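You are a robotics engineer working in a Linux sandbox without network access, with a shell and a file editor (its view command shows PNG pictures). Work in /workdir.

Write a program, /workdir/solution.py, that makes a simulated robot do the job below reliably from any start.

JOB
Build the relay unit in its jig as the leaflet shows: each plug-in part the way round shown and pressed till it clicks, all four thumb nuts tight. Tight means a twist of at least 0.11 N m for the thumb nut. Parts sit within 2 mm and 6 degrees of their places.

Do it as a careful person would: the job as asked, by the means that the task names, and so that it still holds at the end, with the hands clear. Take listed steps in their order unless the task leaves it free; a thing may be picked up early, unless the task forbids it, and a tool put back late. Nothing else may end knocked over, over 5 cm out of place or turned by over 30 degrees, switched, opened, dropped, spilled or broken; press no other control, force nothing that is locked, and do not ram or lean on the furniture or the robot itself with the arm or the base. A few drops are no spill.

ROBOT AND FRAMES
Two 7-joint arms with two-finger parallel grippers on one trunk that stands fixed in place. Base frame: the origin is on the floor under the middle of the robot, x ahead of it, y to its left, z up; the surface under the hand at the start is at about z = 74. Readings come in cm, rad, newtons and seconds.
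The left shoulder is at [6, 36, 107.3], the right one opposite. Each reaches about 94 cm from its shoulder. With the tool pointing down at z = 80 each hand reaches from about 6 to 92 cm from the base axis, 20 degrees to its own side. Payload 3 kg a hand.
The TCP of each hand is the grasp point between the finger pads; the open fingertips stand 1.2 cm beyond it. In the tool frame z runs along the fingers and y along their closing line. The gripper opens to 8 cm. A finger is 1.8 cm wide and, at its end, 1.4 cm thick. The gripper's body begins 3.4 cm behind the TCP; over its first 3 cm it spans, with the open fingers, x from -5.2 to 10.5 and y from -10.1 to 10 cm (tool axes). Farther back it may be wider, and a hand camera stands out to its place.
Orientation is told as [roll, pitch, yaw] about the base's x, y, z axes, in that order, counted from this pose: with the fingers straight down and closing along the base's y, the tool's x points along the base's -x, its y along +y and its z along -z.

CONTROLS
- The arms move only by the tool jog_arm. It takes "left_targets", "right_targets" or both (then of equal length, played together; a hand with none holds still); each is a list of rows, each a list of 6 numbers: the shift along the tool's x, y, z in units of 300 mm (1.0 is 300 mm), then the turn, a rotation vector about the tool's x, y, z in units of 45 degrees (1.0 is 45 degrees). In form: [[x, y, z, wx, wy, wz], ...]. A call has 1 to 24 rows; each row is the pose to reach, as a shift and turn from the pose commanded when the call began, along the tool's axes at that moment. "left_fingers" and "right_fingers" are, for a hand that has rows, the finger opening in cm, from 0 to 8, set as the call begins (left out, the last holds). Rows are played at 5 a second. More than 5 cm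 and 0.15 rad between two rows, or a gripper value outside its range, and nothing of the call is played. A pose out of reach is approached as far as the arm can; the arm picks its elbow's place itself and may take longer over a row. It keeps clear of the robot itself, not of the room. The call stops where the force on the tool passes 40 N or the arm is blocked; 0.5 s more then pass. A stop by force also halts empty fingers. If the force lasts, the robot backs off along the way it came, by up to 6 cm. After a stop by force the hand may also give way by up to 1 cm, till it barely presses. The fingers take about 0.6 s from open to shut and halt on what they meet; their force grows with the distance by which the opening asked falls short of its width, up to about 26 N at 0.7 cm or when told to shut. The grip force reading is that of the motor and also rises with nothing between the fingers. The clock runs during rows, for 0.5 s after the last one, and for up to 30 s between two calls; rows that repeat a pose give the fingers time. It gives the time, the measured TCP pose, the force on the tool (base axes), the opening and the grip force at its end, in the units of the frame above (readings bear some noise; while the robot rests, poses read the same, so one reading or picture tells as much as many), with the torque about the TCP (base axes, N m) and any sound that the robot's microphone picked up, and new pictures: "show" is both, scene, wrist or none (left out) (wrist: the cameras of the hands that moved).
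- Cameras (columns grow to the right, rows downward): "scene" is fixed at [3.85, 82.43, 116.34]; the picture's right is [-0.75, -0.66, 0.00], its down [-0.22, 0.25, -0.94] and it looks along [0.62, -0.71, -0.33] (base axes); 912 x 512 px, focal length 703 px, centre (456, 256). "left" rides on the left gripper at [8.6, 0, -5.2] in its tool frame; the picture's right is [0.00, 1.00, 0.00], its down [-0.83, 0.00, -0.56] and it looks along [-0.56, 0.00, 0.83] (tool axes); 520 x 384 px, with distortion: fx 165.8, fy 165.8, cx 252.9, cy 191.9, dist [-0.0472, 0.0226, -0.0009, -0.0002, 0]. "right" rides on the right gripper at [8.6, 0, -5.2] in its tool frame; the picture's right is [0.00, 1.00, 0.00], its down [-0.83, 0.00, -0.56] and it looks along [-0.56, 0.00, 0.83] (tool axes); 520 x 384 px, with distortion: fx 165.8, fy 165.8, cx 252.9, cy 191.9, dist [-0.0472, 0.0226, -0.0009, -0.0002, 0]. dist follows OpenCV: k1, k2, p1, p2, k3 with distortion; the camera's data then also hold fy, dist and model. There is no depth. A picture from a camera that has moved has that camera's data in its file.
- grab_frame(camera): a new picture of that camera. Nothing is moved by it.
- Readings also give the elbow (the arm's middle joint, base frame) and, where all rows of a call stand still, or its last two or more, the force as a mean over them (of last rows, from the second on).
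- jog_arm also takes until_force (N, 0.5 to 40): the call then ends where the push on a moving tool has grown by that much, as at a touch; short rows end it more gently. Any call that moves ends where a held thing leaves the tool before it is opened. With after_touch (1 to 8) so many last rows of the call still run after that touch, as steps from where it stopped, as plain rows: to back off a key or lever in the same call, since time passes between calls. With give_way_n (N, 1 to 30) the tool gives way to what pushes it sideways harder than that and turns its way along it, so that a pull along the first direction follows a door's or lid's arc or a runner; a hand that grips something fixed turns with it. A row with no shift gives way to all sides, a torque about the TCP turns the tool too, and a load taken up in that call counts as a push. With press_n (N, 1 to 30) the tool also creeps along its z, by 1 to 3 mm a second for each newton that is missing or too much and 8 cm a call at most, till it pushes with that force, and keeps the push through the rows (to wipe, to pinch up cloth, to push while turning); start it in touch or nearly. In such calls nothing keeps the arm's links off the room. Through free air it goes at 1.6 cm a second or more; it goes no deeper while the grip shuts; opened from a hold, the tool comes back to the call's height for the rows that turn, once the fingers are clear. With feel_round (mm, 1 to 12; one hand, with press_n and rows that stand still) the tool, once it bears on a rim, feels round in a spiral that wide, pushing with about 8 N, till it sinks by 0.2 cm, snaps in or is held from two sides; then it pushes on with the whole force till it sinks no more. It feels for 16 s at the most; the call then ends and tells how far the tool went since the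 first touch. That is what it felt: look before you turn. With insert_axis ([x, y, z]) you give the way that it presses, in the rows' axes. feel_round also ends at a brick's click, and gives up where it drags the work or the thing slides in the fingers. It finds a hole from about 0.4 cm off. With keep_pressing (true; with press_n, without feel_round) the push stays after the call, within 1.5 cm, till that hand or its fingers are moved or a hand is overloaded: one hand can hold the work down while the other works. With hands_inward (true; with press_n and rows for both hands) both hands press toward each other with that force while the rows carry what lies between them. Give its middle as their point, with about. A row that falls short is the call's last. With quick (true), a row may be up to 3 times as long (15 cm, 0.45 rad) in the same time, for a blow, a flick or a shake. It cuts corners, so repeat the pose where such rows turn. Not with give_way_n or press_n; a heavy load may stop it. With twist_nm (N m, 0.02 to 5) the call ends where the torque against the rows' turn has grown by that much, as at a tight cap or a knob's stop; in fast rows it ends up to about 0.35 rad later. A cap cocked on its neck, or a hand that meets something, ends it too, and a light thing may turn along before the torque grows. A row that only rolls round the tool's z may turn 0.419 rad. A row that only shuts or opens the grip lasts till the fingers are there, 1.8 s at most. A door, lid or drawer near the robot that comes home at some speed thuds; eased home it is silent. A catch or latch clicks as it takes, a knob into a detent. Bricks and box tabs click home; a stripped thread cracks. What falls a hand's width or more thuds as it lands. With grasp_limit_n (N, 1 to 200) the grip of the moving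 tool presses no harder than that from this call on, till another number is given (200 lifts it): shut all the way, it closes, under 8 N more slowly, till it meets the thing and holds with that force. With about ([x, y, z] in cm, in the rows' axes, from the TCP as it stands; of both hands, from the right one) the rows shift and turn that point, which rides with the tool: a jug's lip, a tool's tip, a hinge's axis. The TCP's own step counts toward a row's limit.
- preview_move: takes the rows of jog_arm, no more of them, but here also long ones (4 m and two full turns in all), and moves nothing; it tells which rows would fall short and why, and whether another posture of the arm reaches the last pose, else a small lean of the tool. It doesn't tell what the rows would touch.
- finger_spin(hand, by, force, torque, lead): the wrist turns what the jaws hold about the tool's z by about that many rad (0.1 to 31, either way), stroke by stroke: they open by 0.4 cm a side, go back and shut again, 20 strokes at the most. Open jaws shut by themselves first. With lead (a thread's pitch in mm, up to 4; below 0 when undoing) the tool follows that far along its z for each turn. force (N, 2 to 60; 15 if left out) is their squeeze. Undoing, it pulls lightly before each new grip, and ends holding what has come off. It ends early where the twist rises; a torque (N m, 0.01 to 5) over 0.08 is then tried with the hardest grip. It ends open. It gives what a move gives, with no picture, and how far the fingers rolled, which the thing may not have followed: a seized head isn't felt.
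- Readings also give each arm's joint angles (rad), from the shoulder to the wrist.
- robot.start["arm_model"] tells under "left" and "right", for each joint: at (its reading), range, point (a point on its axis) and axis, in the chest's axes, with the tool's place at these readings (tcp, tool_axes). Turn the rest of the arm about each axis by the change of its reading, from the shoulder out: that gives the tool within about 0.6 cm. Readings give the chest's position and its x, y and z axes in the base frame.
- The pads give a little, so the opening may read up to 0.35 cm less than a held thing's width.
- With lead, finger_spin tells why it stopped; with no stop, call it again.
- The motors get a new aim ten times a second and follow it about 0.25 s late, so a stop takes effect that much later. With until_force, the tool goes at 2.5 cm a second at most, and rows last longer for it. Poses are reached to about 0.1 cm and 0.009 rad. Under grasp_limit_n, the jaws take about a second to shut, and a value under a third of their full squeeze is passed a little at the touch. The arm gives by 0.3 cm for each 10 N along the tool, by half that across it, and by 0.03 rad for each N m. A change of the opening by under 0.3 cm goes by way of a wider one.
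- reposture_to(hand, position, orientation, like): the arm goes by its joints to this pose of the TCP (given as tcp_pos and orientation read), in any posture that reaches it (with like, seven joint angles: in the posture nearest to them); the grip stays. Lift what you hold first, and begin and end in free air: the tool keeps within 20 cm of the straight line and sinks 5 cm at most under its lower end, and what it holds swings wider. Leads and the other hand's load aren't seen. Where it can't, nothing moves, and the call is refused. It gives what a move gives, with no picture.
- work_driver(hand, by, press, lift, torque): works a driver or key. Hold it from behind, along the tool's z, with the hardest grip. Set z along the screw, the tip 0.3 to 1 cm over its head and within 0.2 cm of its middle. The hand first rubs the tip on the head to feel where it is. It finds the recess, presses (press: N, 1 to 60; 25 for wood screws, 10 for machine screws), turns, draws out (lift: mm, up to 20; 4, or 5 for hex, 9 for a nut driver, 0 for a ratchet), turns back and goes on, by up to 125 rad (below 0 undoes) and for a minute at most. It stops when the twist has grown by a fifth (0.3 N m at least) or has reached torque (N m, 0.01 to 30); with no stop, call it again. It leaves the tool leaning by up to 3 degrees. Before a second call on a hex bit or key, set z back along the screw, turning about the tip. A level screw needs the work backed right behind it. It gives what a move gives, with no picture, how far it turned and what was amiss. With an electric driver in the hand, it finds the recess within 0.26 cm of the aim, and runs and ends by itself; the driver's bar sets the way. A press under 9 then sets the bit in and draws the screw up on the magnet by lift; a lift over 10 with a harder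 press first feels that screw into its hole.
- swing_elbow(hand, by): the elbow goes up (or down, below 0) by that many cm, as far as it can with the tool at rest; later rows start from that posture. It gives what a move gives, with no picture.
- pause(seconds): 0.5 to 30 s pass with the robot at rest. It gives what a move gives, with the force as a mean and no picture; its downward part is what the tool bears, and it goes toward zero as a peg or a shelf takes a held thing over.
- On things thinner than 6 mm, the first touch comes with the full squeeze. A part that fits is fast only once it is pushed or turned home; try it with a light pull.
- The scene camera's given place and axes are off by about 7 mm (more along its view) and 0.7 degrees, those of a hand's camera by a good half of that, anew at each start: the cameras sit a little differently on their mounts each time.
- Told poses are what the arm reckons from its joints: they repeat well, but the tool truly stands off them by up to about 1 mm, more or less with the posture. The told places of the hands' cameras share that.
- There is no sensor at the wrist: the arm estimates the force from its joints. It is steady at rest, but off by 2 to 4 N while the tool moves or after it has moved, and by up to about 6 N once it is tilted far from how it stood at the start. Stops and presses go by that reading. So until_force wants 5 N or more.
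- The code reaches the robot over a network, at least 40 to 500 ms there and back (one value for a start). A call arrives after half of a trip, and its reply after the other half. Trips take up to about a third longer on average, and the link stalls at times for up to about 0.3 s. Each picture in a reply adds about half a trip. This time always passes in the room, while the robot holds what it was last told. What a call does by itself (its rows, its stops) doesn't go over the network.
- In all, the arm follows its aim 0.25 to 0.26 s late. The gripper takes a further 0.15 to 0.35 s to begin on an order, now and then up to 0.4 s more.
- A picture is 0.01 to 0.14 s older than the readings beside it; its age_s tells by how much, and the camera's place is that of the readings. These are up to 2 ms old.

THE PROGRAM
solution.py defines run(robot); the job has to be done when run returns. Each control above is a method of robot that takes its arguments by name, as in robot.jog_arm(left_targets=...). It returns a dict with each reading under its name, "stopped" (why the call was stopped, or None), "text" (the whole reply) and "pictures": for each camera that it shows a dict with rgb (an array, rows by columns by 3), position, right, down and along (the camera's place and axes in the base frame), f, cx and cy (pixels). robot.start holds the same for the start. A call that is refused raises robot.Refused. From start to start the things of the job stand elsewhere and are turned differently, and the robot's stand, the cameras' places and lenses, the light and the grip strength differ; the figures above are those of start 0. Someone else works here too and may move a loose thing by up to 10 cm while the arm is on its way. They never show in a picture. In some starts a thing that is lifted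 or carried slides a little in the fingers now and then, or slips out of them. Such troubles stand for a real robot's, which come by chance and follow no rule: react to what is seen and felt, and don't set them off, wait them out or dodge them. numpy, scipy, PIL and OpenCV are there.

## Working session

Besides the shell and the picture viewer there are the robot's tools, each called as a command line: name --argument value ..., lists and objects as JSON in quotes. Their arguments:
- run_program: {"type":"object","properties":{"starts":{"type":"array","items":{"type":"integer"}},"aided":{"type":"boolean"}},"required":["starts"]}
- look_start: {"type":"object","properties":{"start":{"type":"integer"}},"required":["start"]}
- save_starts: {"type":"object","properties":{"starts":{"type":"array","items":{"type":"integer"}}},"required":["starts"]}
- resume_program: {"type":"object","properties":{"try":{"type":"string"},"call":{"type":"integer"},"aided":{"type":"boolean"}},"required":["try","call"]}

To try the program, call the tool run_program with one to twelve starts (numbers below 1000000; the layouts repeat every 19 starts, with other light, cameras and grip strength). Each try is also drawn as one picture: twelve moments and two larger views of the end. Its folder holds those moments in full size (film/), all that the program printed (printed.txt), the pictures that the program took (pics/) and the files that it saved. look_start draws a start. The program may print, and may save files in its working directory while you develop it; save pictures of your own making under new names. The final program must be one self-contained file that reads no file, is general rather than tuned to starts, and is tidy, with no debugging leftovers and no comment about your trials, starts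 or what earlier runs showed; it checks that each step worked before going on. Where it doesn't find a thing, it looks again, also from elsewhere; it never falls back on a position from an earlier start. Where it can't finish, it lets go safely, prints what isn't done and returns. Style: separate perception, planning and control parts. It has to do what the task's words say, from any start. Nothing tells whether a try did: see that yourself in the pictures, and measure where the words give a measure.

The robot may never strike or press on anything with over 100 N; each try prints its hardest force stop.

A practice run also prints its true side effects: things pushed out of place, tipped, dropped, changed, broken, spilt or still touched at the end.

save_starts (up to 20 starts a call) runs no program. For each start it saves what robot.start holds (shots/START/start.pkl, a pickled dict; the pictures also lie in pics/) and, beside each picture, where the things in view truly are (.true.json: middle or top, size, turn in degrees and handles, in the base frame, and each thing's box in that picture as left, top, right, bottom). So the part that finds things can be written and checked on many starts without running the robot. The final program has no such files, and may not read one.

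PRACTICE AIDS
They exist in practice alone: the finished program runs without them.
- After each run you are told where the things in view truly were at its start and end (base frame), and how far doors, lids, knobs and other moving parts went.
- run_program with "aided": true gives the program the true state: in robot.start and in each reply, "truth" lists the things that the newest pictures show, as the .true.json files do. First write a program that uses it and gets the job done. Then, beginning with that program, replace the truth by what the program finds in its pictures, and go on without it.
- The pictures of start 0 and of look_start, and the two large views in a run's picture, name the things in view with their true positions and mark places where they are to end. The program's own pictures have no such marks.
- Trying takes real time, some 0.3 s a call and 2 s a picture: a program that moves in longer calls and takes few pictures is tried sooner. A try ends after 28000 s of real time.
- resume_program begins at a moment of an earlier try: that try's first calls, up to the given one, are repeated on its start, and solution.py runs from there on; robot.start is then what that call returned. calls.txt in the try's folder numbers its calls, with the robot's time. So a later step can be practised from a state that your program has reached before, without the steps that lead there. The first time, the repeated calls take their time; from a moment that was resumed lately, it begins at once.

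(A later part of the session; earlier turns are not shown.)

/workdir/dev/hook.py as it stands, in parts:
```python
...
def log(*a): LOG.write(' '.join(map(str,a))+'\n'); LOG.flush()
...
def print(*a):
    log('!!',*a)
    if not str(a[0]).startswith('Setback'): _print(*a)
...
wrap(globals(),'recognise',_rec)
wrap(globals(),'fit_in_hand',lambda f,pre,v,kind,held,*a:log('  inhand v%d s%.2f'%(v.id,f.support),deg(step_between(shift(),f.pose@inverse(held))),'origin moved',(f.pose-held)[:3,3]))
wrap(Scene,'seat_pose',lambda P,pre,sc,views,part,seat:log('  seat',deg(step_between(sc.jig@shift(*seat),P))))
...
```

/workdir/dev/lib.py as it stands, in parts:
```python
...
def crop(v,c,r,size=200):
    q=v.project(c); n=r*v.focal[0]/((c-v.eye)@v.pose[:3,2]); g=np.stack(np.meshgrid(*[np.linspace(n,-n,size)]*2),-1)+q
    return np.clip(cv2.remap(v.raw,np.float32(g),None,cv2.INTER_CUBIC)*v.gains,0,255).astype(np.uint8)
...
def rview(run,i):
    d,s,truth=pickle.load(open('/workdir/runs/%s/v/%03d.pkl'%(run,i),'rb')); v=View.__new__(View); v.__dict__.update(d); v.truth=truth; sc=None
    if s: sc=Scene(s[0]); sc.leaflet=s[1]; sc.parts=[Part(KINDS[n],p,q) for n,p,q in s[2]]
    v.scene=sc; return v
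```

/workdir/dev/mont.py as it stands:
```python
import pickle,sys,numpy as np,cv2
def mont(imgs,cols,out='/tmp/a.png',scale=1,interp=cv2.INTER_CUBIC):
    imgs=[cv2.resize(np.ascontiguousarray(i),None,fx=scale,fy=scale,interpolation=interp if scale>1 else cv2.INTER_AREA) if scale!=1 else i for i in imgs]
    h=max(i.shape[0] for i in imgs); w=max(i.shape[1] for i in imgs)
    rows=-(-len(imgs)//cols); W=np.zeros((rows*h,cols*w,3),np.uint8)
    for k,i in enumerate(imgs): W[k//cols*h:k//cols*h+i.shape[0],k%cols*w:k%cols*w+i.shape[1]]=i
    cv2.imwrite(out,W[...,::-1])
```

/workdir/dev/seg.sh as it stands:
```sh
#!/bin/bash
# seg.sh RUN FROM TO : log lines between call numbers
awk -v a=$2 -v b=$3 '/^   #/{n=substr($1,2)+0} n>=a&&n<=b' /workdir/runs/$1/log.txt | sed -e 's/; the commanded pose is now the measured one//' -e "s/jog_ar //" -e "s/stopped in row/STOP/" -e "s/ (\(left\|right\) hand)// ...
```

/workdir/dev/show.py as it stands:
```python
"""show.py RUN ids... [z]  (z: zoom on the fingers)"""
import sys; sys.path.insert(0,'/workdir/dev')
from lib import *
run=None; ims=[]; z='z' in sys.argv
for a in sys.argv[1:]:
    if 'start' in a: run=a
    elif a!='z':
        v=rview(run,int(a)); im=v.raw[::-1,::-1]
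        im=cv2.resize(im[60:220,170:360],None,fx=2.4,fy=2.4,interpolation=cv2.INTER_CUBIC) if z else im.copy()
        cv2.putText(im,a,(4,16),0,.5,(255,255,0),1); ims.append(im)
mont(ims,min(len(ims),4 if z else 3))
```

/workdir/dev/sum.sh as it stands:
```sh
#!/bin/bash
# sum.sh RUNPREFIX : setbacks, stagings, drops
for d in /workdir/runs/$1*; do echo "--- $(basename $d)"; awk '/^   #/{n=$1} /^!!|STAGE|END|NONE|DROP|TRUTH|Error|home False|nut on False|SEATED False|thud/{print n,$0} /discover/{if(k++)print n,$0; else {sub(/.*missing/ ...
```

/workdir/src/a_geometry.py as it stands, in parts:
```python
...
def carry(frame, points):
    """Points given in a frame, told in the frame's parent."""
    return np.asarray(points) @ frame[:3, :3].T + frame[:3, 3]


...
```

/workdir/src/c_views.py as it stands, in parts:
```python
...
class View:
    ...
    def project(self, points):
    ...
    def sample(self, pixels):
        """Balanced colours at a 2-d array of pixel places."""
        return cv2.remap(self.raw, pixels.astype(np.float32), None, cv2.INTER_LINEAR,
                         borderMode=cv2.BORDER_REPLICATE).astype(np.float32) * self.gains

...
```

run_program --starts '[1,3,5,8,9,11,13,15]' --aided true

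```text
start 1: the program ran to its end; ended at 1072 s after 567 calls; force stops 0; side effects: none; picture: runs/015_start1/film.png
truly, at the start (base frame, cm): main board middle [73.8, 15.0, 76.5], turned -90.0 degrees; long spacer middle [74.0, 0.9, 76.0], turned -76.0 degrees; long spacer middle [56.1, 2.4, 76.0], turned 71.0 degrees; long spacer middle [33.7, -25.4, 76.0], turned -97.0 degrees; long spacer middle [70.9, -19.2, 76.0], turned -19.0 degrees; guard cover middle [68.0, -41.4, 76.0], turned 90.0 degrees; plug-in relay middle [40.3, -8.8, 75.5], turned 138.0 degrees; plug-in relay middle [49.2, -5.2, 75.5], turned -10.0 degrees; plug-in relay middle [36.4, 22.4, 75.5], turned 52.0 degrees; plug-in relay middle [72.5, -8.6, 75.5], turned -124.0 degrees; red fuse middle [32.6, 17.3, 75.3], turned 150.0 degrees; yellow fuse middle [70.3, 26.9, 75.3], turned -80.0 degrees; logic card middle [55.8, 12.6, 76.2], turned -90.0 degrees; power converter middle [89.4, 6.9, 75.3], turned -38.0 degrees; terminal plug middle [40.6, 18.3, 75.2], turned 82.0 degrees; terminal plug middle [63.2, 30.6, 75.2], turned -13.0 degrees
truly, at the end (base frame, cm): main board middle [60.3, -11.1, 77.5], turned -90.0 degrees; long spacer middle [55.7, -18.8, 78.2], turned -38.0 degrees; long spacer middle [55.7, -3.2, 78.2], turned -4.0 degrees; long spacer middle [64.9, -18.1, 78.2], turned -170.0 degrees; long spacer middle [64.9, -3.9, 78.2], turned 25.0 degrees; guard cover middle [60.3, -11.0, 81.2], turned -90.0 degrees; plug-in relay middle [63.4, -12.6, 78.0], turned -90.0 degrees; plug-in relay middle [63.4, -6.6, 78.0], turned -90.0 degrees; plug-in relay middle [63.4, -9.6, 78.0], turned -90.0 degrees; plug-in relay middle [63.4, -15.6, 78.0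], turned -90.0 degrees; red fuse middle [59.5, -7.4, 77.8], turned 90.0 degrees; yellow fuse middle [59.5, -4.7, 77.8], turned 90.0 degrees; logic card middle [59.5, -14.7, 78.2], turned -90.0 degrees; power converter middle [59.5, -17.5, 77.8], turned -90.0 degrees; terminal plug middle [55.9, -7.8, 77.7], turned -91.0 degrees; terminal plug middle [55.9, -14.2, 77.7], turned -90.0 degrees
The relay unit is built.

start 3: the program ran to its end; ended at 1024 s after 582 calls; force stops 0; side effects: none; picture: runs/015_start3/film.png
truly, at the start (base frame, cm): main board middle [70.6, 34.3, 76.2], turned -17.0 degrees; long spacer middle [69.0, 13.7, 76.0], turned 155.0 degrees; long spacer middle [49.0, -24.9, 76.5], turned 22.0 degrees; long spacer middle [51.5, -21.6, 76.5], turned -21.0 degrees; long spacer middle [45.9, -15.5, 76.0], turned 169.0 degrees; guard cover middle [65.6, -37.1, 75.7], turned 66.0 degrees; plug-in relay middle [45.9, 10.5, 75.5], turned -78.0 degrees; plug-in relay middle [34.5, 27.1, 75.5], turned 78.0 degrees; plug-in relay middle [91.9, 20.7, 75.5], turned -33.0 degrees; plug-in relay middle [56.0, -14.5, 75.5], turned -85.0 degrees; red fuse middle [56.8, 20.4, 75.8], turned 86.0 degrees; yellow fuse middle [50.0, 0.4, 75.3], turned 47.0 degrees; logic card middle [55.8, 22.6, 76.2], turned -90.0 degrees; power converter middle [74.1, 7.6, 75.3], turned 56.0 degrees; terminal plug middle [38.1, 10.1, 75.2], turned 133.0 degrees; terminal plug middle [42.4, -0.6, 75.2], turned -89.0 degrees
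truly, at the end (base frame, cm): main board middle [60.3, -1.0, 77.5], turned -90.0 degrees; long spacer middle [55.6, 6.8, 78.2], turned 34.0 degrees; long spacer middle [64.8, -8.0, 78.2], turned 8.0 degrees; long spacer middle [55.7, -8.8, 78.2], turned 137.0 degrees; guard cover middle [60.2, -0.9, 81.2], turned -90.0 degrees; plug-in relay middle [63.4, 0.5, 78.0], turned -90.0 degrees; plug-in relay middle [63.4, -5.5, 78.0], turned -90.0 degrees; plug-in relay middle [63.4, -2.5, 78.0], turned -90.0 degrees; red fuse middle [59.5, 2.7, 77.8], turned -90.0 degrees; yellow fuse middle [59.5, 5.4, 77.8], turned 90.0 degrees; logic card middle [59.5, -4.6, 78.2], turned -90.0 degrees; power converter middle [59.5, -7.5, 77.8], turned -90.0 degrees; terminal plug middle [55.9, -4.2, 77.7], turned -90.0 degrees; terminal plug middle [55.9, 2.2, 77.7], turned -89.0 degrees; thumb nut middle [64.9, -8.1, 81.5], turned -87.0 degrees; thumb nut middle [55.7, -8.8, 81.5], turned 169.0 degrees
The relay unit is built.

start 5: the program ran to its end; ended at 1005 s after 535 calls; force stops 0; side effects: none; picture: runs/015_start5/film.png
truly, at the start (base frame, cm): main board middle [55.3, 37.4, 76.0], turned -17.0 degrees; long spacer middle [49.9, -10.0, 76.0], turned 28.0 degrees; long spacer middle [55.4, -18.5, 76.0], turned -168.0 degrees; long spacer middle [41.6, -25.0, 76.0], turned -24.0 degrees; long spacer middle [72.7, -12.8, 76.0], turned 124.0 degrees; guard cover middle [66.3, -32.8, 76.0], turned -90.0 degrees; plug-in relay middle [70.4, 6.1, 75.5], turned 91.0 degrees; plug-in relay middle [46.7, 9.0, 75.5], turned 78.0 degrees; plug-in relay middle [71.6, 10.6, 75.5], turned -106.0 degrees; plug-in relay middle [82.8, 17.1, 75.5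], turned -93.0 degrees; red fuse middle [45.3, -4.2, 75.3], turned 19.0 degrees; yellow fuse middle [46.8, 3.2, 75.3], turned -6.0 degrees; logic card middle [55.8, 17.6, 76.2], turned -90.0 degrees; power converter middle [36.7, 4.5, 75.3], turned 119.0 degrees; terminal plug middle [82.2, 23.8, 75.2], turned -11.0 degrees; terminal plug middle [72.1, -2.3, 75.2], turned 170.0 degrees
truly, at the end (base frame, cm): main board middle [60.3, -5.9, 77.5], turned -90.0 degrees; long spacer middle [55.7, 1.8, 78.2], turned -76.0 degrees; long spacer middle [64.9, 1.2, 78.2], turned -172.0 degrees; long spacer middle [55.7, -13.8, 78.2], turned -61.0 degrees; long spacer middle [64.9, -13.0, 78.2], turned -136.0 degrees; guard cover middle [60.2, -5.9, 81.2], turned -90.0 degrees; plug-in relay middle [63.3, -10.4, 78.1], turned -90.0 degrees; plug-in relay middle [63.4, -7.5, 78.0], turned -90.0 degrees; plug-in relay middle [63.4, -4.4, 78.1], turned -91.0 degrees; plug-in relay middle [63.4, -1.5, 78.0], turned -89.0 degrees; red fuse middle [59.5, -2.2, 77.8], turned -90.0 degrees; yellow fuse middle [59.5, 0.5, 77.8], turned -90.0 degrees; logic card middle [59.5, -9.5, 78.2], turned -90.0 degrees; power converter middle [59.4, -12.4, 77.8], turned -90.0 degrees; terminal plug middle [55.9, -9.1, 77.7], turned -90.0 degrees; terminal plug middle [55.9, -2.7, 77.7], turned -90.0 degrees
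The relay unit is built.

start 8: the program ran to its end; ended at 1199 s after 582 calls; force stops 0; side effects: none; picture: runs/015_start8/film.png
truly, at the start (base frame, cm): main board middle [92.9, 23.0, 75.5], turned 89.0 degrees; long spacer middle [79.1, 9.7, 76.0], turned 89.0 degrees; long spacer middle [78.3, -8.4, 76.0], turned -38.0 degrees; long spacer middle [71.4, -19.5, 76.0], turned 90.0 degrees; long spacer middle [51.6, -5.6, 76.0], turned -63.0 degrees; guard cover middle [61.0, -42.1, 75.3], turned 174.0 degrees; plug-in relay middle [54.5, 10.6, 75.5], turned 40.0 degrees; plug-in relay middle [78.0, 6.1, 75.5], turned 166.0 degrees; plug-in relay middle [70.5, 24.7, 75.8], turned 79.0 degrees; plug-in relay middle [51.5, 34.0, 75.0], turned 0.0 degrees; red fuse middle [73.0, 12.1, 75.3], turned 69.0 degrees; yellow fuse middle [44.5, 22.3, 75.3], turned -108.0 degrees; logic card middle [60.8, 22.6, 76.2], turned -90.0 degrees; power converter middle [53.9, 3.7, 75.3], turned 89.0 degrees; terminal plug middle [79.4, 16.0, 75.2], turned -149.0 degrees; terminal plug middle [44.3, 29.1, 75.2], turned 56.0 degrees
truly, at the end (base frame, cm): main board middle [65.3, -1.1, 77.5], turned -90.0 degrees; long spacer middle [69.9, 6.1, 78.2], turned 37.0 degrees; long spacer middle [60.7, -8.8, 78.2], turned -37.0 degrees; long spacer middle [69.9, -8.1, 78.2], turned 178.0 degrees; long spacer middle [60.7, 6.8, 78.2], turned -17.0 degrees; guard cover middle [65.3, -1.1, 81.2], turned -90.0 degrees; plug-in relay middle [68.4, -2.6, 78.0], turned -90.0 degrees; plug-in relay middle [68.3, -5.6, 78.0], turned -90.0 degrees; plug-in relay middle [68.4, 3.4, 78.0], turned -90.0 degrees; plug-in relay middle [68.4, 0.4, 78.0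], turned -90.0 degrees; red fuse middle [64.5, 2.6, 77.8], turned 90.0 degrees; yellow fuse middle [64.5, 5.3, 77.8], turned -89.0 degrees; logic card middle [64.4, -4.7, 78.2], turned -90.0 degrees; power converter middle [64.4, -7.6, 77.8], turned -90.0 degrees; terminal plug middle [60.9, 2.1, 77.7], turned -90.0 degrees; terminal plug middle [60.8, -4.3, 77.7], turned -90.0 degrees
The relay unit is built.

start 9: the program ran to its end; ended at 1046 s after 596 calls; force stops 0; side effects: none; picture: runs/015_start9/film.png
truly, at the start (base frame, cm): main board middle [73.8, 20.0, 76.5], turned -90.0 degrees; long spacer middle [43.0, 5.0, 76.0], turned -60.0 degrees; long spacer middle [47.4, -4.8, 76.0], turned -141.0 degrees; long spacer middle [47.6, -45.5, 76.0], turned -28.0 degrees; long spacer middle [50.9, -37.2, 76.5], turned -168.0 degrees; guard cover middle [66.8, -38.4, 75.9], turned -3.0 degrees; plug-in relay middle [45.6, 13.3, 74.6], turned -124.0 degrees; plug-in relay middle [69.6, 35.6, 75.5], turned 76.0 degrees; plug-in relay middle [87.4, 14.9, 75.5], turned 126.0 degrees; plug-in relay middle [64.1, 8.8, 75.5], turned -90.0 degrees; red fuse middle [32.7, 4.9, 75.3], turned -31.0 degrees; yellow fuse middle [65.9, 20.9, 74.4], turned -12.0 degrees; logic card middle [55.8, 17.6, 76.2], turned -90.0 degrees; power converter middle [64.4, -18.7, 75.3], turned -37.0 degrees; terminal plug middle [73.6, 2.0, 75.2], turned -146.0 degrees; terminal plug middle [61.8, 35.1, 75.2], turned 54.0 degrees
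truly, at the end (base frame, cm): main board middle [60.4, -6.1, 77.5], turned -90.0 degrees; long spacer middle [55.7, 1.8, 78.2], turned -83.0 degrees; long spacer middle [64.9, 1.1, 78.2], turned 88.0 degrees; long spacer middle [55.7, -13.9, 78.2], turned 12.0 degrees; long spacer middle [64.9, -13.1, 78.2], turned -61.0 degrees; guard cover middle [60.3, -6.0, 81.2], turned -90.0 degrees; plug-in relay middle [63.5, -10.6, 78.0], turned -90.0 degrees; plug-in relay middle [63.5, -4.6, 78.0], turned -90.0 degrees; plug-in relay middle [63.5, -7.6, 78.0], turned -91.0 degrees; plug-in relay middle [63.5, -1.6, 78.0], turned -90.0 degrees; red fuse middle [59.6, -2.4, 77.8], turned -90.0 degrees; yellow fuse middle [59.6, 0.3, 77.8], turned -90.0 degrees; logic card middle [59.6, -9.7, 78.2], turned -89.0 degrees; power converter middle [59.6, -12.6, 77.8], turned -90.0 degrees; terminal plug middle [56.0, -9.3, 77.7], turned -90.0 degrees; terminal plug middle [56.0, -2.9, 77.7], turned -90.0 degrees
The relay unit is built.

start 11: the program ran to its end; ended at 1069 s after 601 calls; force stops 0; side effects: none; picture: runs/015_start11/film.png
truly, at the start (base frame, cm): main board middle [69.4, 26.0, 76.5], turned 50.0 degrees; long spacer middle [62.8, -18.4, 74.7], turned -91.0 degrees; long spacer middle [44.0, -47.3, 76.0], turned 93.0 degrees; long spacer middle [45.2, -42.8, 76.0], turned 112.0 degrees; long spacer middle [66.6, -19.6, 76.0], turned -178.0 degrees; guard cover middle [66.8, -32.0, 76.0], turned -90.0 degrees; plug-in relay middle [53.8, 20.7, 76.0], turned 107.0 degrees; plug-in relay middle [69.7, -12.7, 75.5], turned -178.0 degrees; plug-in relay middle [47.3, 3.8, 75.5], turned 54.0 degrees; plug-in relay middle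 [48.5, -1.1, 75.5], turned -84.0 degrees; red fuse middle [73.2, -3.5, 75.3], turned -155.0 degrees; yellow fuse middle [43.2, 9.5, 75.3], turned -65.0 degrees; logic card middle [55.8, 17.6, 76.2], turned -90.0 degrees; power converter middle [72.4, 1.5, 75.3], turned 142.0 degrees; terminal plug middle [37.9, 6.6, 75.2], turned 56.0 degrees; terminal plug middle [46.3, -9.5, 75.2], turned -130.0 degrees
truly, at the end (base frame, cm): main board middle [60.4, -6.1, 77.5], turned -90.0 degrees; long spacer middle [55.8, -13.9, 78.2], turned -142.0 degrees; long spacer middle [55.7, 1.8, 78.2], turned 135.0 degrees; long spacer middle [64.9, -13.1, 78.2], turned -129.0 degrees; long spacer middle [65.0, 1.1, 78.2], turned 169.0 degrees; guard cover middle [60.3, -6.0, 81.2], turned -90.0 degrees; plug-in relay middle [63.5, -7.6, 78.0], turned -90.0 degrees; plug-in relay middle [63.5, -1.6, 78.0], turned -90.0 degrees; plug-in relay middle [63.5, -4.6, 78.0], turned -90.0 degrees; plug-in relay middle [63.5, -10.6, 78.0], turned -90.0 degrees; red fuse middle [59.6, -2.4, 77.8], turned -90.0 degrees; yellow fuse middle [59.6, 0.3, 77.8], turned 90.0 degrees; logic card middle [59.6, -9.7, 78.2], turned -90.0 degrees; power converter middle [59.6, -12.6, 77.8], turned -90.0 degrees; terminal plug middle [56.0, -9.3, 77.7], turned -90.0 degrees; terminal plug middle [56.0, -2.9, 77.7], turned -90.0 degrees
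The relay unit is built.

start 13: the program ran to its end; ended at 1153 s after 584 calls; force stops 0; side effects: none; picture: runs/015_start13/film.png
truly, at the start (base frame, cm): main board middle [90.0, 34.7, 76.2], turned 107.0 degrees; long spacer middle [59.0, 6.3, 76.0], turned 12.0 degrees; long spacer middle [58.5, -12.1, 76.0], turned 52.0 degrees; long spacer middle [84.2, -25.0, 76.0], turned -63.0 degrees; long spacer middle [65.6, -24.0, 76.5], turned 97.0 degrees; guard cover middle [75.4, -30.7, 76.0], turned 88.0 degrees; plug-in relay middle [63.5, 19.4, 76.0], turned -90.0 degrees; plug-in relay middle [76.8, 39.9, 75.5], turned 99.0 degrees; plug-in relay middle [69.3, 18.2, 76.0], turned -176.0 degrees; plug-in relay middle [80.9, -1.1, 75.5], turned 45.0 degrees; red fuse middle [55.7, 15.8, 74.4], turned 39.0 degrees; yellow fuse middle [51.3, 3.3, 75.3], turned -131.0 degrees; logic card middle [65.8, 22.6, 76.2], turned -90.0 degrees; power converter middle [72.3, 39.6, 75.3], turned 154.0 degrees; terminal plug middle [78.8, 15.8, 75.2], turned -86.0 degrees; terminal plug middle [53.0, 24.1, 75.2], turned -12.0 degrees
truly, at the end (base frame, cm): main board middle [70.3, -1.0, 77.5], turned -90.0 degrees; long spacer middle [65.8, -8.8, 78.2], turned 30.0 degrees; long spacer middle [65.7, 6.9, 78.2], turned 32.0 degrees; long spacer middle [74.9, 6.2, 78.2], turned 12.0 degrees; long spacer middle [74.9, -8.0, 78.2], turned 144.0 degrees; guard cover middle [70.3, -0.9, 81.2], turned -90.0 degrees; plug-in relay middle [73.4, 3.5, 78.1], turned -90.0 degrees; plug-in relay middle [73.4, 0.5, 78.0], turned -90.0 degrees; plug-in relay middle [73.4, -2.5, 78.1], turned -90.0 degrees; plug-in relay middle [73.4, -5.5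, 78.0], turned -90.0 degrees; red fuse middle [69.5, 2.7, 77.8], turned 90.0 degrees; yellow fuse middle [69.5, 5.4, 77.8], turned -90.0 degrees; logic card middle [69.5, -4.6, 78.2], turned -90.0 degrees; power converter middle [69.5, -7.5, 77.8], turned -90.0 degrees; terminal plug middle [65.9, 2.2, 77.7], turned -90.0 degrees; terminal plug middle [65.9, -4.2, 77.7], turned -89.0 degrees
The relay unit is built.

start 15: the program ran to its end; ended at 1196 s after 684 calls; force stops 0; side effects: none; picture: runs/015_start15/film.png
truly, at the start (base frame, cm): main board middle [80.4, 20.2, 76.4], turned -118.0 degrees; long spacer middle [41.4, -23.8, 76.0], turned -155.0 degrees; long spacer middle [70.9, -18.9, 76.0], turned -50.0 degrees; long spacer middle [33.7, -30.3, 76.0], turned -85.0 degrees; long spacer middle [45.2, -26.7, 76.0], turned -19.0 degrees; guard cover middle [65.8, -45.4, 75.6], turned -117.0 degrees; plug-in relay middle [58.1, 8.5, 74.6], turned 119.0 degrees; plug-in relay middle [64.5, 38.4, 75.5], turned -75.0 degrees; plug-in relay middle [75.8, 34.2, 75.5], turned 36.0 degrees; plug-in relay middle [33.0, 9.2, 75.5], turned -107.0 degrees; red fuse middle [73.2, -2.9, 75.3], turned 101.0 degrees; yellow fuse middle [47.0, -5.1, 75.3], turned 38.0 degrees; logic card middle [55.8, 17.6, 76.2], turned -90.0 degrees; power converter middle [50.2, 19.5, 75.8], turned -70.0 degrees; terminal plug middle [40.2, 1.3, 75.2], turned -119.0 degrees; terminal plug middle [38.8, -9.5, 75.2], turned 67.0 degrees
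truly, at the end (base frame, cm): main board middle [60.4, -6.1, 77.5], turned -90.0 degrees; long spacer middle [55.7, 1.7, 78.2], turned 168.0 degrees; long spacer middle [64.9, 1.1, 78.2], turned 17.0 degrees; long spacer middle [55.7, -13.9, 78.2], turned -61.0 degrees; long spacer middle [64.9, -13.1, 78.2], turned 10.0 degrees; guard cover middle [60.2, -6.0, 81.2], turned -90.0 degrees; plug-in relay middle [63.5, -7.6, 78.0], turned -91.0 degrees; plug-in relay middle [63.5, -1.6, 78.0], turned -90.0 degrees; plug-in relay middle [63.5, -4.6, 78.0], turned -90.0 degrees; plug-in relay middle [63.5, -10.6, 78.0], turned -90.0 degrees; red fuse middle [59.6, -2.4, 77.8], turned -90.0 degrees; yellow fuse middle [59.6, 0.3, 77.8], turned -90.0 degrees; logic card middle [59.6, -9.7, 78.2], turned -90.0 degrees; power converter middle [59.6, -12.6, 77.8], turned -90.0 degrees; terminal plug middle [56.0, -2.9, 77.7], turned -90.0 degrees; terminal plug middle [56.0, -9.3, 77.7], turned -90.0 degrees
The relay unit is built.
```

```bash
cd /workdir; dev/sum.sh 015 18
```

```text
--- 015_start1
#62 !! the main board slipped out of the fingers.
#70 disc [(main board, [73.7, 15.1, 76.4], 0)] missing []
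#224 PLAN left power converter [89.44 6.96 75.31] lean 0 -> [41.37, -7.96]), 0) cost 10.9 depth 0.80 w 2.79 tilts [56, 56] 4s
#254 !! the power converter lies otherwise than it seemed.
#309 thud
#310 !! the left hand fell short: stopped in row 18 (left hand): the held thing left the tool
#321 disc [(terminal plug, [59.0, 9.1, 75.8], 2)] missing []
#564 !! The relay unit is built.
#567 END real 847
--- 015_start11
#179 PLAN right red fuse [73.27 -3.48 75.31] lean 0 -> [44.34, -3. ]), 0) cost 2.8 depth 1.50 w 2.84 tilts [0, 0] 2s
#372 PLAN right spacer [ 62.78 -18.41 74.63] lean 90 -> [41.34, -6. ]), 90) cost 5.9 depth 0.80 w 6.10 tilts [0, 0] 8s
#390 !! the right hand fell short: stopped in row 3 (right hand): the held thing left the tool
#399 disc [(spacer, [60.9, -20.3, 74.6], 90)] missing []
#399 PLAN right spacer [ 60.91 -20.26 74.59] lean 90 -> [41.34, -6. ]), 90) cost 3.5 depth 0.55 w 1.10 tilts [0, 0] 6s
#424 PLAN left spacer [43.06 -4.94 74.49] lean 90 -> [38.34, -9. ]), 90) cost 3.0 depth 0.55 w 1.10 tilts [0, 0] 11s
#450 PLAN left spacer [37.37 -7.24 74.48] lean 90 -> [41.34, -6. ]), 4) cost 9.6 depth 0.60 w 1.19 tilts [27, 59] 3s
#599 !! The relay unit is built.
#601 END real 882
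--- 015_start13
#48 PLAN left main board [89.94 34.87 76.17] lean 4 -> [ 42.32, -24.89]), 0) cost 3.6 depth 1.20 w 2.36 tilts [17, 18] 3s
#163 PLAN left relay [80.88 -0.99 75.51] lean 0 -> [54.29, -3.88]), 0) cost 5.9 depth 0.75 w 1.24 tilts [18, 18] 2s
#228 PLAN right red fuse [55.72 15.9 74.44] lean 90 -> [54.29, -0.88]), 4) cost 14.8 depth 0.40 w 2.84 tilts [33, 53] 2s
#541 PLAN right thumb nut [ 63.08 -41.95 74.59] lean 0 -> [54.29, -0.88]), 0) cost 1.7 depth 0.90 w 1.96 tilts [0, 0] 2s
#581 !! The relay unit is built.
#584 END real 906
--- 015_start15
#142 PLAN left relay [58.1 8.47 74.63] lean 90 -> [32.34, -5.98]), 4) cost 16.0 depth 0.40 w 2.85 tilts [30, 56] 2s
#225 !! the right hand fell short: stopped in row 9 (right hand): the held thing left the tool
#233 disc [(red fuse, [73.0, -2.8, 75.3], 0)] missing []
#262 !! the power converter is no longer where it was.
#271 disc [] missing [power converter]
#282 disc [] missing [power converter]
#293 disc [] missing [power converter]
#306 disc [] missing [power converter]
#318 disc [(power converter, [50.3, 19.5, 75.8], 0)] missing []
#506 !! the right hand fell short: stopped in row 17 (right hand): the held thing left the tool
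#514 disc [(guard cover, [64.0, -33.7, 76.0], 0)] missing []
#546 !! the thumb nut slipped out of the fingers.
#554 disc [(thumb nut, [64.3, -22.5, 74.7], 0)] missing []
#573 nut on False at [ 0.21 0.07 0.72 -0.12 -0.1 -0.6 ]
#589 !! the thumb nut does not meet the thread.
#650 PLAN right thumb nut [ 47.89 -11.52 74.64] lean 14 -> [44.34, -5.97]), 0) cost 7.3 depth 0.40 w 1.96 tilts [14, 0] 2s
#661 !! the thumb nut lies otherwise than it seemed.
#682 !! The relay unit is built.
--- 015_start3
#141 PLAN left relay [91.85 20.54 75.56] lean 0 -> [35.29, 1.93]), 0) cost 11.1 depth 0.90 w 2.85 tilts [60, 60] 4s
#176 !! the left hand finds no free way.
#222 PLAN left red fuse [56.77 20.28 75.86] lean 0 -> [44.29, -7.07]), 0) cost 1.8 depth 1.50 w 2.84 tilts [0, 0] 2s
#534 PLAN right thumb nut [72.67 -0.6 74.66] lean 0 -> [44.29, -1.07]), 0) cost 3.7 depth 0.75 w 1.96 tilts [6, 6] 5s
#578 !! The relay unit is built.
#582 END real 884
--- 015_start5
#452 PLAN right thumb nut [ 46.1 -35.94 74.98] lean 90 -> [41.3 , -5.98]), 10) cost 9.9 depth 0.75 w 1.96 tilts [51, 29] 5s
#458 !! the thumb nut lies otherwise than it seemed.
#458 PLAN right thumb nut [ 46.13 -35.98 74.96] lean 93 -> [44.3 , -5.98]), 10) cost 14.6 depth 0.75 w 1.96 tilts [51, 32] 5s
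#468 !! the right hand finds no free way.
#468 PLAN right thumb nut [ 46.13 -35.98 74.96] lean 93 -> [44.3 , -5.98]), 10) cost 10.8 depth 0.90 w 1.96 tilts [33, 50] 5s
#502 !! the right hand finds no free way.
#532 !! The relay unit is built.
#535 END real 825
--- 015_start8
#48 PLAN left main board [92.89 23.06 75.49] lean 0 -> [ 37.29, -15.97]), 0) cost 5.1 depth 0.90 w 2.36 tilts [30, 30] 1s
#164 PLAN left relay [51.43 33.92 75.02] lean 96 -> [40.29, -3.97]), 4) cost 14.8 depth 0.40 w 2.85 tilts [35, 59] 1s
#175 !! the relay lies otherwise than it seemed.
#175 PLAN left relay [51.4 33.9 74.97] lean 93 -> [40.29, -0.97]), 4) cost 16.9 depth 0.40 w 2.85 tilts [34, 56] 1s
#462 home False at [-0.06 -0.15 0.61 0.97 -0.02 -0.39]
#537 PLAN right thumb nut [ 63.06 -18.32 74.82] lean 24 -> [46.29, -0.97]), 0) cost 6.7 depth 0.40 w 1.96 tilts [12, 18] 4s
#580 !! The relay unit is built.
#582 END real 942
--- 015_start9
#72 SEATED False [19] s0.76 [ 0.1 0.05 -0.04 1.3 0.03 0.22]
#121 PLAN right relay [45.61 13.27 74.66] lean 90 -> [41.31, -6.03]), 4) cost 14.3 depth 0.40 w 2.85 tilts [30, 56] 4s
#170 PLAN left relay [87.85 15.14 75.49] lean 90 -> [35.31, -9.03]), 90) cost 4.2 depth 1.50 w 2.97 tilts [24, 24] 7s
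#180 !! the relay lies otherwise than it seemed.
#180 PLAN left relay [87.39 14.9 75.53] lean 0 -> [41.31, -6.03]), 0) cost 7.1 depth 1.50 w 2.85 tilts [24, 24] 2s
#222 PLAN left yellow fuse [65.87 20.82 74.5 ] lean 90 -> [41.31, -6.03]), 4) cost 14.2 depth 0.40 w 2.84 tilts [33, 53] 1s
#357 PLAN left terminal plug [73.62 1.91 75.24] lean 0 -> [41.31, -6.03]), 0) cost 3.0 depth 1.50 w 1.44 tilts [18, 18] 5s
#594 !! The relay unit is built.
#596 END real 857
```

```bash
cd /workdir && dev/seg.sh 015_start15 538 602 150 | grep -vE '^ seat|== '; python3 dev/show.py 015_start15 $(dev/seg.sh 015_start15 555 602 | grep -oE 'inhand v[0-9]+' | sed 's/inhand v//' | head -4) z
```

```text
 #540 t910 r 7 {right_fingers: 3.36} [63.63 -21.39 78.4] F [-0.7 0.0 1.1] Mz -0.04 w 3.36 0.0 
 confirm v [119 120] q0.91 s0.91 [ 0.01 -0. 0.02 -0.01 0. 0. ] [ 63.66 -21.41 74.64] lean 0 mark 0.00
 #542 t911 r 2 {right_fingers: 3.36} [63.66 -21.36 77.02] F [-1.1 0.3 0.2] Mz -0.05 w 3.36 0.0 
 #543 t913 r 6 {until_force: 8} [63.66 -21.4 75.49] F [-2.4 0.3 1.6] Mz 0.0 w 3.36 0.0 
 #544 t914 r 1 {right_fingers: 0.0} [63.65 -21.4 75.49] F [-1.4 0.1 1.4] Mz 0.03 w 1.8 32.7 
 #545 t916 r 5 [63.62 -21.44 78.96] F [-2.1 0.1 -0.2] Mz -0.15 w 0.0 26.0 
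 #546 t917 r 1 {right_fingers: 0.0} [63.62 -21.43 78.94] F [-2.2 0.3 0.3] Mz -0.1 w 0.0 26.4 STOP 1: the held thing left the tool 
!! Setback: the thumb nut slipped out of the fingers.
 #548 t922 r 22 {right_fingers: 8.0} [63.09 -21.13 86.61] F [-1.3 1.3 0.9] Mz -0.06 w 7.98 0.1 
 #551 t926 r 15 {right_fingers: 8.0} [66.91 -19.48 85.89] F [-1.4 2.3 2.0] Mz 0.05 w 7.98 0.0 
 #554 t930 r 17 {right_fingers: 8.0} [63.8 -22.07 86.61] F [0.2 2.3 -0.4] Mz -0.15 w 7.98 0.0 
 discover [121 122 123] [(thumb nut [64.3 -22.5 74.7] 0)] missing []
 PLAN right thumb nut [ 64.35 -22.52 74.66] lean 0 -> (-7.1 4.6) cost 1.6 depth 0.90 w 1.96 tilts [0 0] 3s
 #557 t938 r 8 {right_fingers: 3.36} [57.64 -22.06 81.36] F [-0.6 1.3 1.6] Mz -0.05 w 3.39 0.0 
 #560 t941 r 7 {right_fingers: 3.36} [64.35 -22.51 78.42] F [-1.2 1.3 1.0] Mz 0.06 w 3.39 0.0 
 confirm v [124 125] q0.55 s0.55 [-0.02 -0.04 0.06 -0.01 -0.01 -0. ] [ 64.31 -22.51 74.72] lean 0 mark 0.00
 #562 t942 r 2 {right_fingers: 3.36} [64.2 -22.47 77.04] F [-1.1 1.5 0.8] Mz 0.04 w 3.39 0.0 
 #563 t944 r 5 {until_force: 8} [64.28 -22.52 75.54] F [-1.0 2.9 2.3] Mz -0.08 w 3.39 0.1 
 #564 t945 r 1 {right_fingers: 0.0} [64.28 -22.53 75.53] F [-1.6 2.7 1.9] Mz -0.06 w 1.98 32.7 
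 #565 t947 r 5 [64.28 -22.55 79.04] F [-1.4 1.3 0.6] Mz -0.19 w 1.98 33.3 
 #567 t950 r 14 [64.87 1.1 84.64] F [-1.8 -1.1 0.4] Mz 0.05 w 1.98 33.1 
 inhand v126 s0.39 [-0.01 0.03 -0.06 0.02 0.02 0. ] origin moved [-0.01 0.03 -0.06]
 #569 t952 r 4 [64.88 1.13 83.26] F [-3.1 -0.5 0.4] Mz 0.07 w 1.98 32.9 
 inhand v127 s0.45 [-0. 0.01 -0.01 0. -0.05 0. ] origin moved [-0. 0.01 -0.01]
 #571 t954 r 3 [64.96 1.03 82.91] F [-2.3 0.9 1.0] Mz 0.11 w 1.98 32.8 
 #572 t956 r 9 {until_force: 5} [64.99 1.12 82.68] F [-2.3 0.3 2.2] Mz 0.12 w 1.98 32.9 STOP 6: the force on the tool changed by as much as was asked;
 #573 t964 r 3 {press_n: 4 feel_round: 4} [64.96 0.87 82.66] F [-2.4 -0.5 0.8] Mz 0.06 w 1.8 32.5 STOP 3: it sank and bears again or is held from two 
 nut on False at [ 0.21 0.07 0.72 -0.12 -0.1 -0.6 ]
 #574 t965 r 5 [64.93 0.82 84.56] F [0.0 1.3 0.2] Mz -0.12 w 1.8 33.1 
 inhand v128 s0.37 [-0. -0. -0.02 -0. -0.03 -0. ] origin moved [-0.01 -0. -0.02]
 #576 t967 r 4 [64.93 1.2 83.15] F [-1.5 1.7 1.4] Mz 0.12 w 1.8 32.7 
 inhand v129 s0.38 [-0. -0. -0.02 0. -0.03 -0. ] origin moved [-0. -0. -0.02]
 #578 t969 r 3 [64.89 1.06 82.93] F [-0.6 2.0 1.4] Mz 0.14 w 1.8 32.7 
 #579 t970 r 9 {until_force: 5} [64.91 0.97 82.59] F [-1.9 1.0 2.3] Mz 0.1 w 1.8 33.0 STOP 6: the force on the tool changed by as much as was asked; t
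 #580 t978 r 3 {press_n: 4 feel_round: 4} [65.2 0.15 81.92] F [-2.4 0.3 2.0] Mz -0.05 w 1.8 33.4 STOP 3: it sank and bears again or is held from two s
 #581 t979 r 1 {right_fingers: 0.0} [65.2 0.15 81.92] F [-2.2 0.6 1.6] Mz -0.06 w 1.8 32.6 
 #582 t980 r 4 [65.18 0.16 83.92] F [-1.6 1.3 -1.1] Mz -0.12 w 1.8 33.1 
 #584 t985 r 18 [44.29 -5.97 77.85] F [-0.7 -0.1 1.6] Mz 0.04 w 1.8 32.5 
 inhand v130 s0.35 [-0.01 -0. -0.03 0.01 -0.03 0. ] origin moved [-0.01 -0. -0.03]
 #586 t986 r 3 [44.38 -6.02 76.1] F [-1.6 -0.7 1.5] Mz 0.06 w 1.8 32.8 
 #587 t988 r 6 {until_force: 5} [44.36 -6.03 75.46] F [-0.8 -1.7 3.6] Mz 0.05 w 1.8 32.9 
 #588 t989 r 1 {right_fingers: 2.25} [44.36 -5.99 75.37] F [-0.5 -0.2 2.2] Mz 0.1 w 2.31 0.1 
 #589 t991 r 5 [44.38 -6.0 78.3] F [-1.9 -0.3 -1.4] Mz -0.17 w 2.31 0.2 
!! Setback: the thumb nut does not meet the thread.
 PLAN right thumb nut [ 51.73 -29.92 75.16] lean 0 -> (-7.1 4.6) cost 1.8 depth 0.90 w 1.96 tilts [0 0] 6s
 #591 t999 r 21 {right_fingers: 3.36} [46.77 -24.95 81.88] F [-1.1 2.0 0.8] Mz 0.03 w 3.39 0.2 
 #594 t1002 r 7 {right_fingers: 3.36} [51.67 -29.84 78.87] F [-0.6 1.4 -0.4] Mz 0.02 w 3.39 0.0 
 confirm v [131 132] q0.95 s0.95 [-0.04 0.03 0.03 0.01 -0.04 0. ] [ 51.73 -29.97 75.19] lean 0 mark 0.00
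 #596 t1003 r 2 {right_fingers: 3.36} [51.72 -29.99 77.54] F [-1.7 1.4 0.5] Mz -0.11 w 3.39 0.2 
 #597 t1005 r 6 {until_force: 8} [51.7 -29.94 76.0] F [-0.9 -1.1 3.4] Mz -0.1 w 3.39 0.0 
 #598 t1006 r 1 {right_fingers: 0.0} [51.7 -29.94 76.0] F [-0.6 -0.8 3.2] Mz -0.09 w 1.83 33.2 
 #599 t1008 r 5 [51.72 -29.98 79.5] F [-0.8 1.0 -0.6] Mz -0.1 w 1.83 32.8 
 #601 t1013 r 20 [64.95 1.13 84.68] F [-0.5 1.6 1.8] Mz -0.09 w 1.86 32.8 
 inhand v133 s0.90 [ 0. -0. 0.02 0.01 -0.06 0. ] origin moved [ 0. -0. 0.02]
```

View /tmp/a.png

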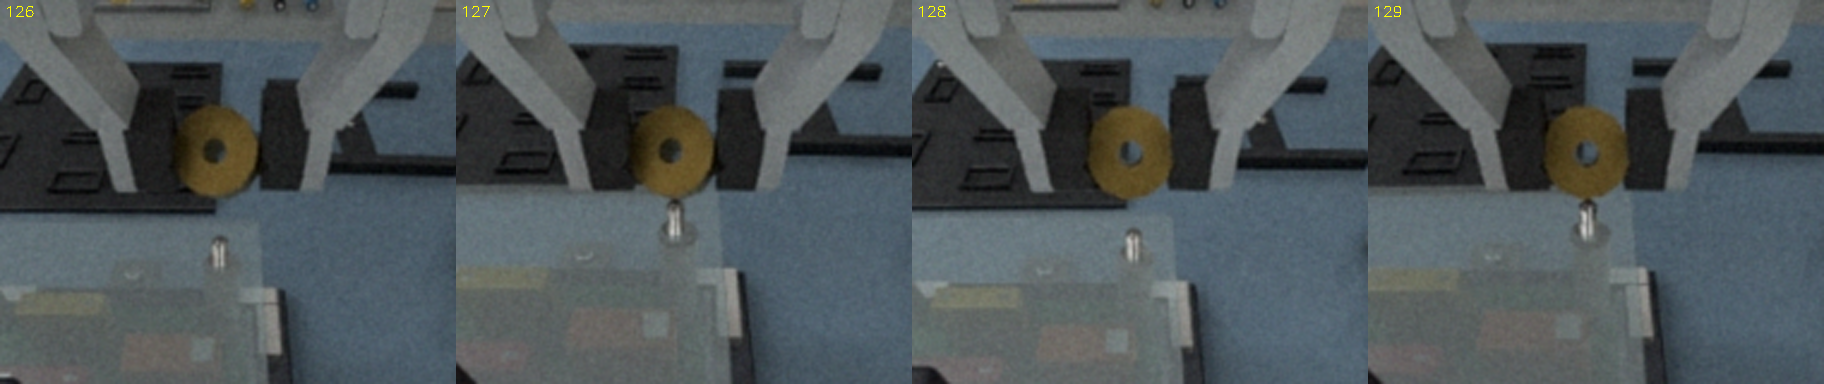

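```bash
cd /workdir && cat > dev/stats.py <<'E'
import sys,re,glob,collections,numpy as np
Q=collections.defaultdict(list);H=collections.defaultdict(list)
for f in [f for a in sys.argv[1:] for f in sorted(glob.glob('/workdir/runs/%s*/log.txt'%a))]:
    r=f.split('/')[-2]
    for l in open(f):
        m=re.match(r'  PLAN \w+ ([a-z ]+) \[',l)
        if m: k=m[1]
        m=re.match(r'  confirm v \[(\d+).*? q(\S+)',l)
        if m: Q[k].append((float(m[2]),r.replace('_start','_'),m[1]))
        m=re.match(r'  inhand v(\d+) s(\S+)',l)
        if m: H[k].append((float(m[2]),r.replace('_start','_'),m[1]))
for n,D in (('confirm',Q),('inhand',H)):
    for k,v in D.items(): print(n,k,len(v),'med %.2f'%np.median([x[0] for x in v]),*['%.2f@%s/%s'%x for x in sorted(v)[:4] if x[0]<.75])
E
python3 dev/stats.py 015; dev/seg.sh 015_start15 250 330 | grep -E 'confirm|discover'; cat > /tmp/t.py <<'E'
import sys; sys.path.insert(0,'/workdir/dev')
from lib import *
mont([crop(rview('015_start15',i),np.array([50.2,19.5,75.8]),3.5,200) for i in map(int,sys.argv[1:])],6)
E
```

```text
confirm main board 11 med 0.80
confirm relay 40 med 0.91
confirm yellow fuse 9 med 0.93
confirm red fuse 12 med 0.91
confirm power converter 11 med 0.82 0.45@015_15/56 0.65@015_15/73
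confirm logic card 8 med 0.90
confirm terminal plug 18 med 0.91
confirm spacer 36 med 0.95 0.60@015_11/87 0.62@015_11/80
confirm guard cover 9 med 0.89
confirm thumb nut 40 med 0.93 0.55@015_15/124
inhand main board 18 med 0.79 0.68@015_8/17
inhand relay 70 med 0.83 0.64@015_15/33 0.65@015_3/29 0.68@015_13/43 0.68@015_15/25
inhand yellow fuse 17 med 0.89
inhand red fuse 19 med 0.86 0.72@015_8/58
inhand power converter 16 med 0.71 0.57@015_5/47 0.61@015_1/56 0.62@015_1/57 0.64@015_15/75
inhand logic card 16 med 0.85
inhand terminal plug 33 med 0.89 0.52@015_5/55 0.70@015_5/54
inhand spacer 65 med 0.91 0.67@015_8/94 0.72@015_15/101
inhand guard cover 18 med 0.72 0.48@015_13/98 0.50@015_13/97 0.57@015_15/116 0.59@015_15/117
inhand thumb nut 73 med 0.95 0.35@015_15/130 0.37@015_15/128 0.38@015_15/129 0.39@015_15/126
 confirm v [56 57] q0.45 s0.45 [ 0.04 -0.04 0.07 -0.01 0.01 0.3 ] [50.23 19.49 75.81] lean 0 mark 1.32
 discover [58 59 60] [] missing [power converter]
 discover [61 62 63] [] missing [power converter]
 discover [64 65 66] [] missing [power converter]
 discover [67 68 69] [] missing [power converter]
 discover [70 71 72] [(power converter [50.3 19.5 75.8] 0)] missing []
 confirm v [73 74] q0.65 s0.65 [-0.03 0.02 -0.05 -0.01 0. -0.44] [50.26 19.56 75.76] lean 0 mark 1.06
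```

```bash
cd /workdir && python3 /tmp/t.py 56 57 58 59 60 74; cat > /tmp/t2.py <<'E'
import sys; sys.path.insert(0,'/workdir/dev')
from lib import *
for i in (56,57,58,59):
    v=rview('015_start15',i); P=[p for p in rview('015_start15',74).scene.parts if p.kind.name=='power converter'][0].pose
    pts=carry(P,np.array([(0,-.5,2.58),(.77,0,1.6),(-.77,0,1.6),(0,1.32,1.6),(0,-1.32,1.6),(2.5,-3,0),(-2.5,3,0)]))
    print(i,v.gains,v.sample(v.project(pts)[None])[0].round().astype(int).tolist())
E
python3 /tmp/t2.py
```

```text
56 [1.    0.96  0.937] [[47, 47, 46], [46, 45, 45], [39, 37, 38], [114, 111, 109], [47, 48, 49], [68, 68, 69], [46, 47, 49]]
57 [0.981 0.93  0.905] [[31, 32, 32], [33, 32, 33], [32, 32, 31], [112, 109, 105], [21, 21, 24], [43, 43, 44], [51, 51, 52]]
58 [0.971 0.93  0.905] [[43, 42, 43], [41, 40, 41], [41, 40, 40], [180, 174, 167], [21, 23, 25], [53, 54, 55], [55, 56, 56]]
59 [0.849 0.81  0.796] [[38, 38, 38], [37, 36, 37], [36, 36, 37], [44, 44, 44], [40, 39, 40], [46, 47, 49], [52, 52, 53]]
```

View /tmp/a.png

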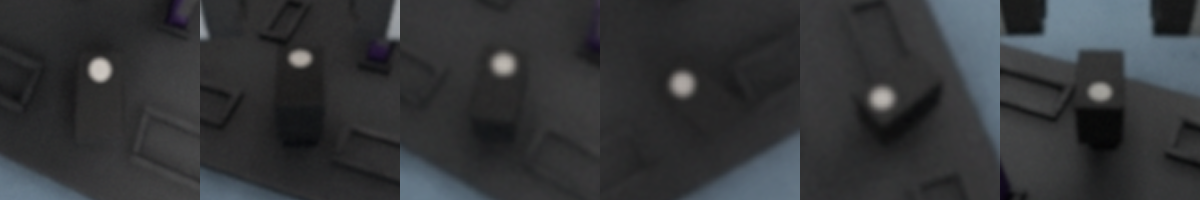

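```bash
cd /workdir; f() { dev/seg.sh $1 $2 $3 | sed -E 's/ F \[.*Mz [^ ]+//; s/\(1 is at the shoulder\)//; s/\{position.*\}//' | cut -c1-170; echo; }; f 015_start5 457 469; f 015_start5 494 508;  f 015_start3 168 182; f 015_start8 456 472 | grep -E 'home|inhand|seat|felt|feel'
```

```text
 #458 t865 r 7 {right_fingers: 3.36} [43.04 -36.67 77.45] w 3.34 0.0 
 confirm v [97 98] q0.76 s0.76 [-0.03 0.07 -0.02 1.93 3.29 -0.06] [ 46.13 -35.98 74.96] lean 93 mark 0.00
!! Setback: the thumb nut lies otherwise than it seemed.
== thumb nut after call 459 t 865 real 715
 PLAN right thumb nut [ 46.13 -35.98 74.96] lean 93 -> (STAGE array([44.3 -5.98]) 10) cost 14.6 depth 0.75 w 1.96 tilts [51 32] 5s
 #461 t872 r 8 {right_fingers: 3.36} [42.19 -42.77 77.96] w 3.34 0.0 
 #463 preview (row 6: joint 1 3 5 at its end ; short by 1.5 cm and 0.017 rad; no clear posture reach [-2.3 -0.492 2.204 2.859 2.679 1.051 0.442]
 #464 preview (row 7: joint 1 3 5 at its end ; short by 1.3 cm and 0.0 rad; no clear posture reaches [-2.3 -0.492 2.204 2.859 2.679 1.051 0.442]
 #465 preview (row 6: joint 1 3 5 at its end ; short by 1.5 cm and 0.017 rad; no clear posture reach [-2.3 -0.492 2.204 2.859 2.679 1.051 0.442]
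 #466 preview (row 9: joint 1 5 at its end ; short by 1.4 cm and 0.0 rad; no clear posture reaches th [-2.3 -0.492 2.204 2.859 2.679 1.051 0.442]
 #467 t877 r 10 [42.17 -42.81 102.03] w 3.34 0.1 
 #468 t882 repost r 0  [38.02 -58.05 102.02] w 3.34 0.1 
!! Setback: the right hand finds no free way.
== thumb nut after call 468 t 882 real 727
 PLAN right thumb nut [ 46.13 -35.98 74.96] lean 93 -> (STAGE array([44.3 -5.98]) 10) cost 10.8 depth 0.90 w 1.96 tilts [33 50] 5s

 #494 t914 r 1 {right_fingers: 0.0} [45.36 -36.04 79.48] w 1.77 35.8 
 #495 t916 r 5 [45.39 -36.04 82.94] w 1.77 35.9 
 #497 t922 r 18 [38.62 -5.39 78.13] w 1.77 35.9 
 inhand v104 s0.96 [ 0.01 0.02 -0.01 0.01 0.01 0.01] origin moved [ 0.01 0.02 -0.01]
 #499 t924 r 3 [38.73 -5.33 76.22] w 1.77 36.2 
 #500 t926 r 6 {until_force: 5} [38.71 -5.32 75.72] w 1.77 36.0 STOP 6: the force on the tool changed by as much as was asked; the commanded pose now lies on the rows lin
 #501 t928 r 1 {right_fingers: 2.22} [38.7 -5.32 75.72] w 2.26 0.0 
 #502 t930 r 5 [39.79 -3.45 77.6] w 2.26 0.0 
!! Setback: the right hand finds no free way.
== thumb nut after call 502 t 930 real 764
 PLAN left thumb nut [38.24 -6.04 74.83] lean 10 -> (7.8 -4.6) cost 2.1 depth 0.90 w 1.96 tilts [10 0] 2s
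 #504 t936 r 24 [38.07 -58.15 101.85] w 2.26 0.1 
 #505 t942 repost r 0  [38.01 -58.06 102.02] w 2.26 0.0 
 #507 t948 l 24 {left_fingers: 3.36} [34.52 -12.47 82.11] w 3.4 0.2 
 #508 t949 l 3 {left_fingers: 3.36} [34.47 -12.63 80.4] w 3.4 0.1 

 #168 t286 l 1 {left_fingers: 0.0} [91.31 21.01 83.7] w 2.83 29.9 
 #170 t292 l 24 [57.04 8.98 85.64] w 2.83 30.1 
 #171 t297 l 20 [35.39 1.13 79.29] w 2.83 30.3 
 inhand v36 s0.91 [-0.01 -0.03 0.1 0.07 0.43 -0.11] origin moved [ 0. -0.03 0.11]
 #173 t298 l 3 [35.3 1.24 77.43] w 2.83 29.9 
 #174 t300 l 7 {until_force: 5} [35.31 1.2 76.68] w 2.83 30.1 
 #175 t301 l 1 {left_fingers: 3.28} [35.32 1.2 76.68] w 3.23 0.0 
 #176 t303 l 5 [35.32 -1.3 78.17] w 3.23 0.1 
!! Setback: the left hand finds no free way.
== relay after call 176 t 303 real 303
 PLAN left relay [35.25 2.01 75.43] lean 0 -> (1.5 3.1) cost 1.9 depth 1.50 w 1.24 tilts [0 0] 0s
 #178 t309 l 22 {left_fingers: 2.64} [28.34 1.97 83.11] w 2.63 0.0 
 #181 t311 l 7 {left_fingers: 2.64} [35.23 1.93 80.07] w 2.63 0.1 
 confirm v [37 38] q0.95 s0.95 [-0.04 -0.12 0.11 0.12 0.44 0.29] [35.38 1.98 75.54] lean 0 mark 1.02

 inhand v98 s0.77 [-0.03 0.02 0.01 -0.42 -0.15 0. ] origin moved [-0.03 0.03 0.01]
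 seat [ 0.03 -0.02 -0.04 -0. 0.01 -0.05]
 inhand v99 s0.76 [-0. -0.01 0. -0.09 0.01 0.06] origin moved [-0. -0. 0.]
 seat [ 0.04 -0.02 -0.02 0. 0. -0.04]
 #462 t911 r 3 {press_n: 5 feel_round: 4} [65.1 -0.95 82.58] w 1.16 35.1 the right tool went since the first touch: [-0.22 0.09 0.01]
 home False at [-0.06 -0.15 0.61 0.97 -0.02 -0.39]
 inhand v100 s0.82 [ 0. 0.01 0.66 0.04 -0.09 -0.05] origin moved [0. 0.01 0.66]
 seat [ 0.02 -0.01 0. 0. -0.02 -0.07]
 inhand v101 s0.78 [ 0.01 -0. -0.01 0.02 -0.05 0.04] origin moved [ 0.01 -0. -0.01]
 seat [ 0.04 -0.01 -0. -0. -0.01 -0.06]
 home True at [ 0.02 -0.03 -0.06 0.06 0.03 -0.01]
```

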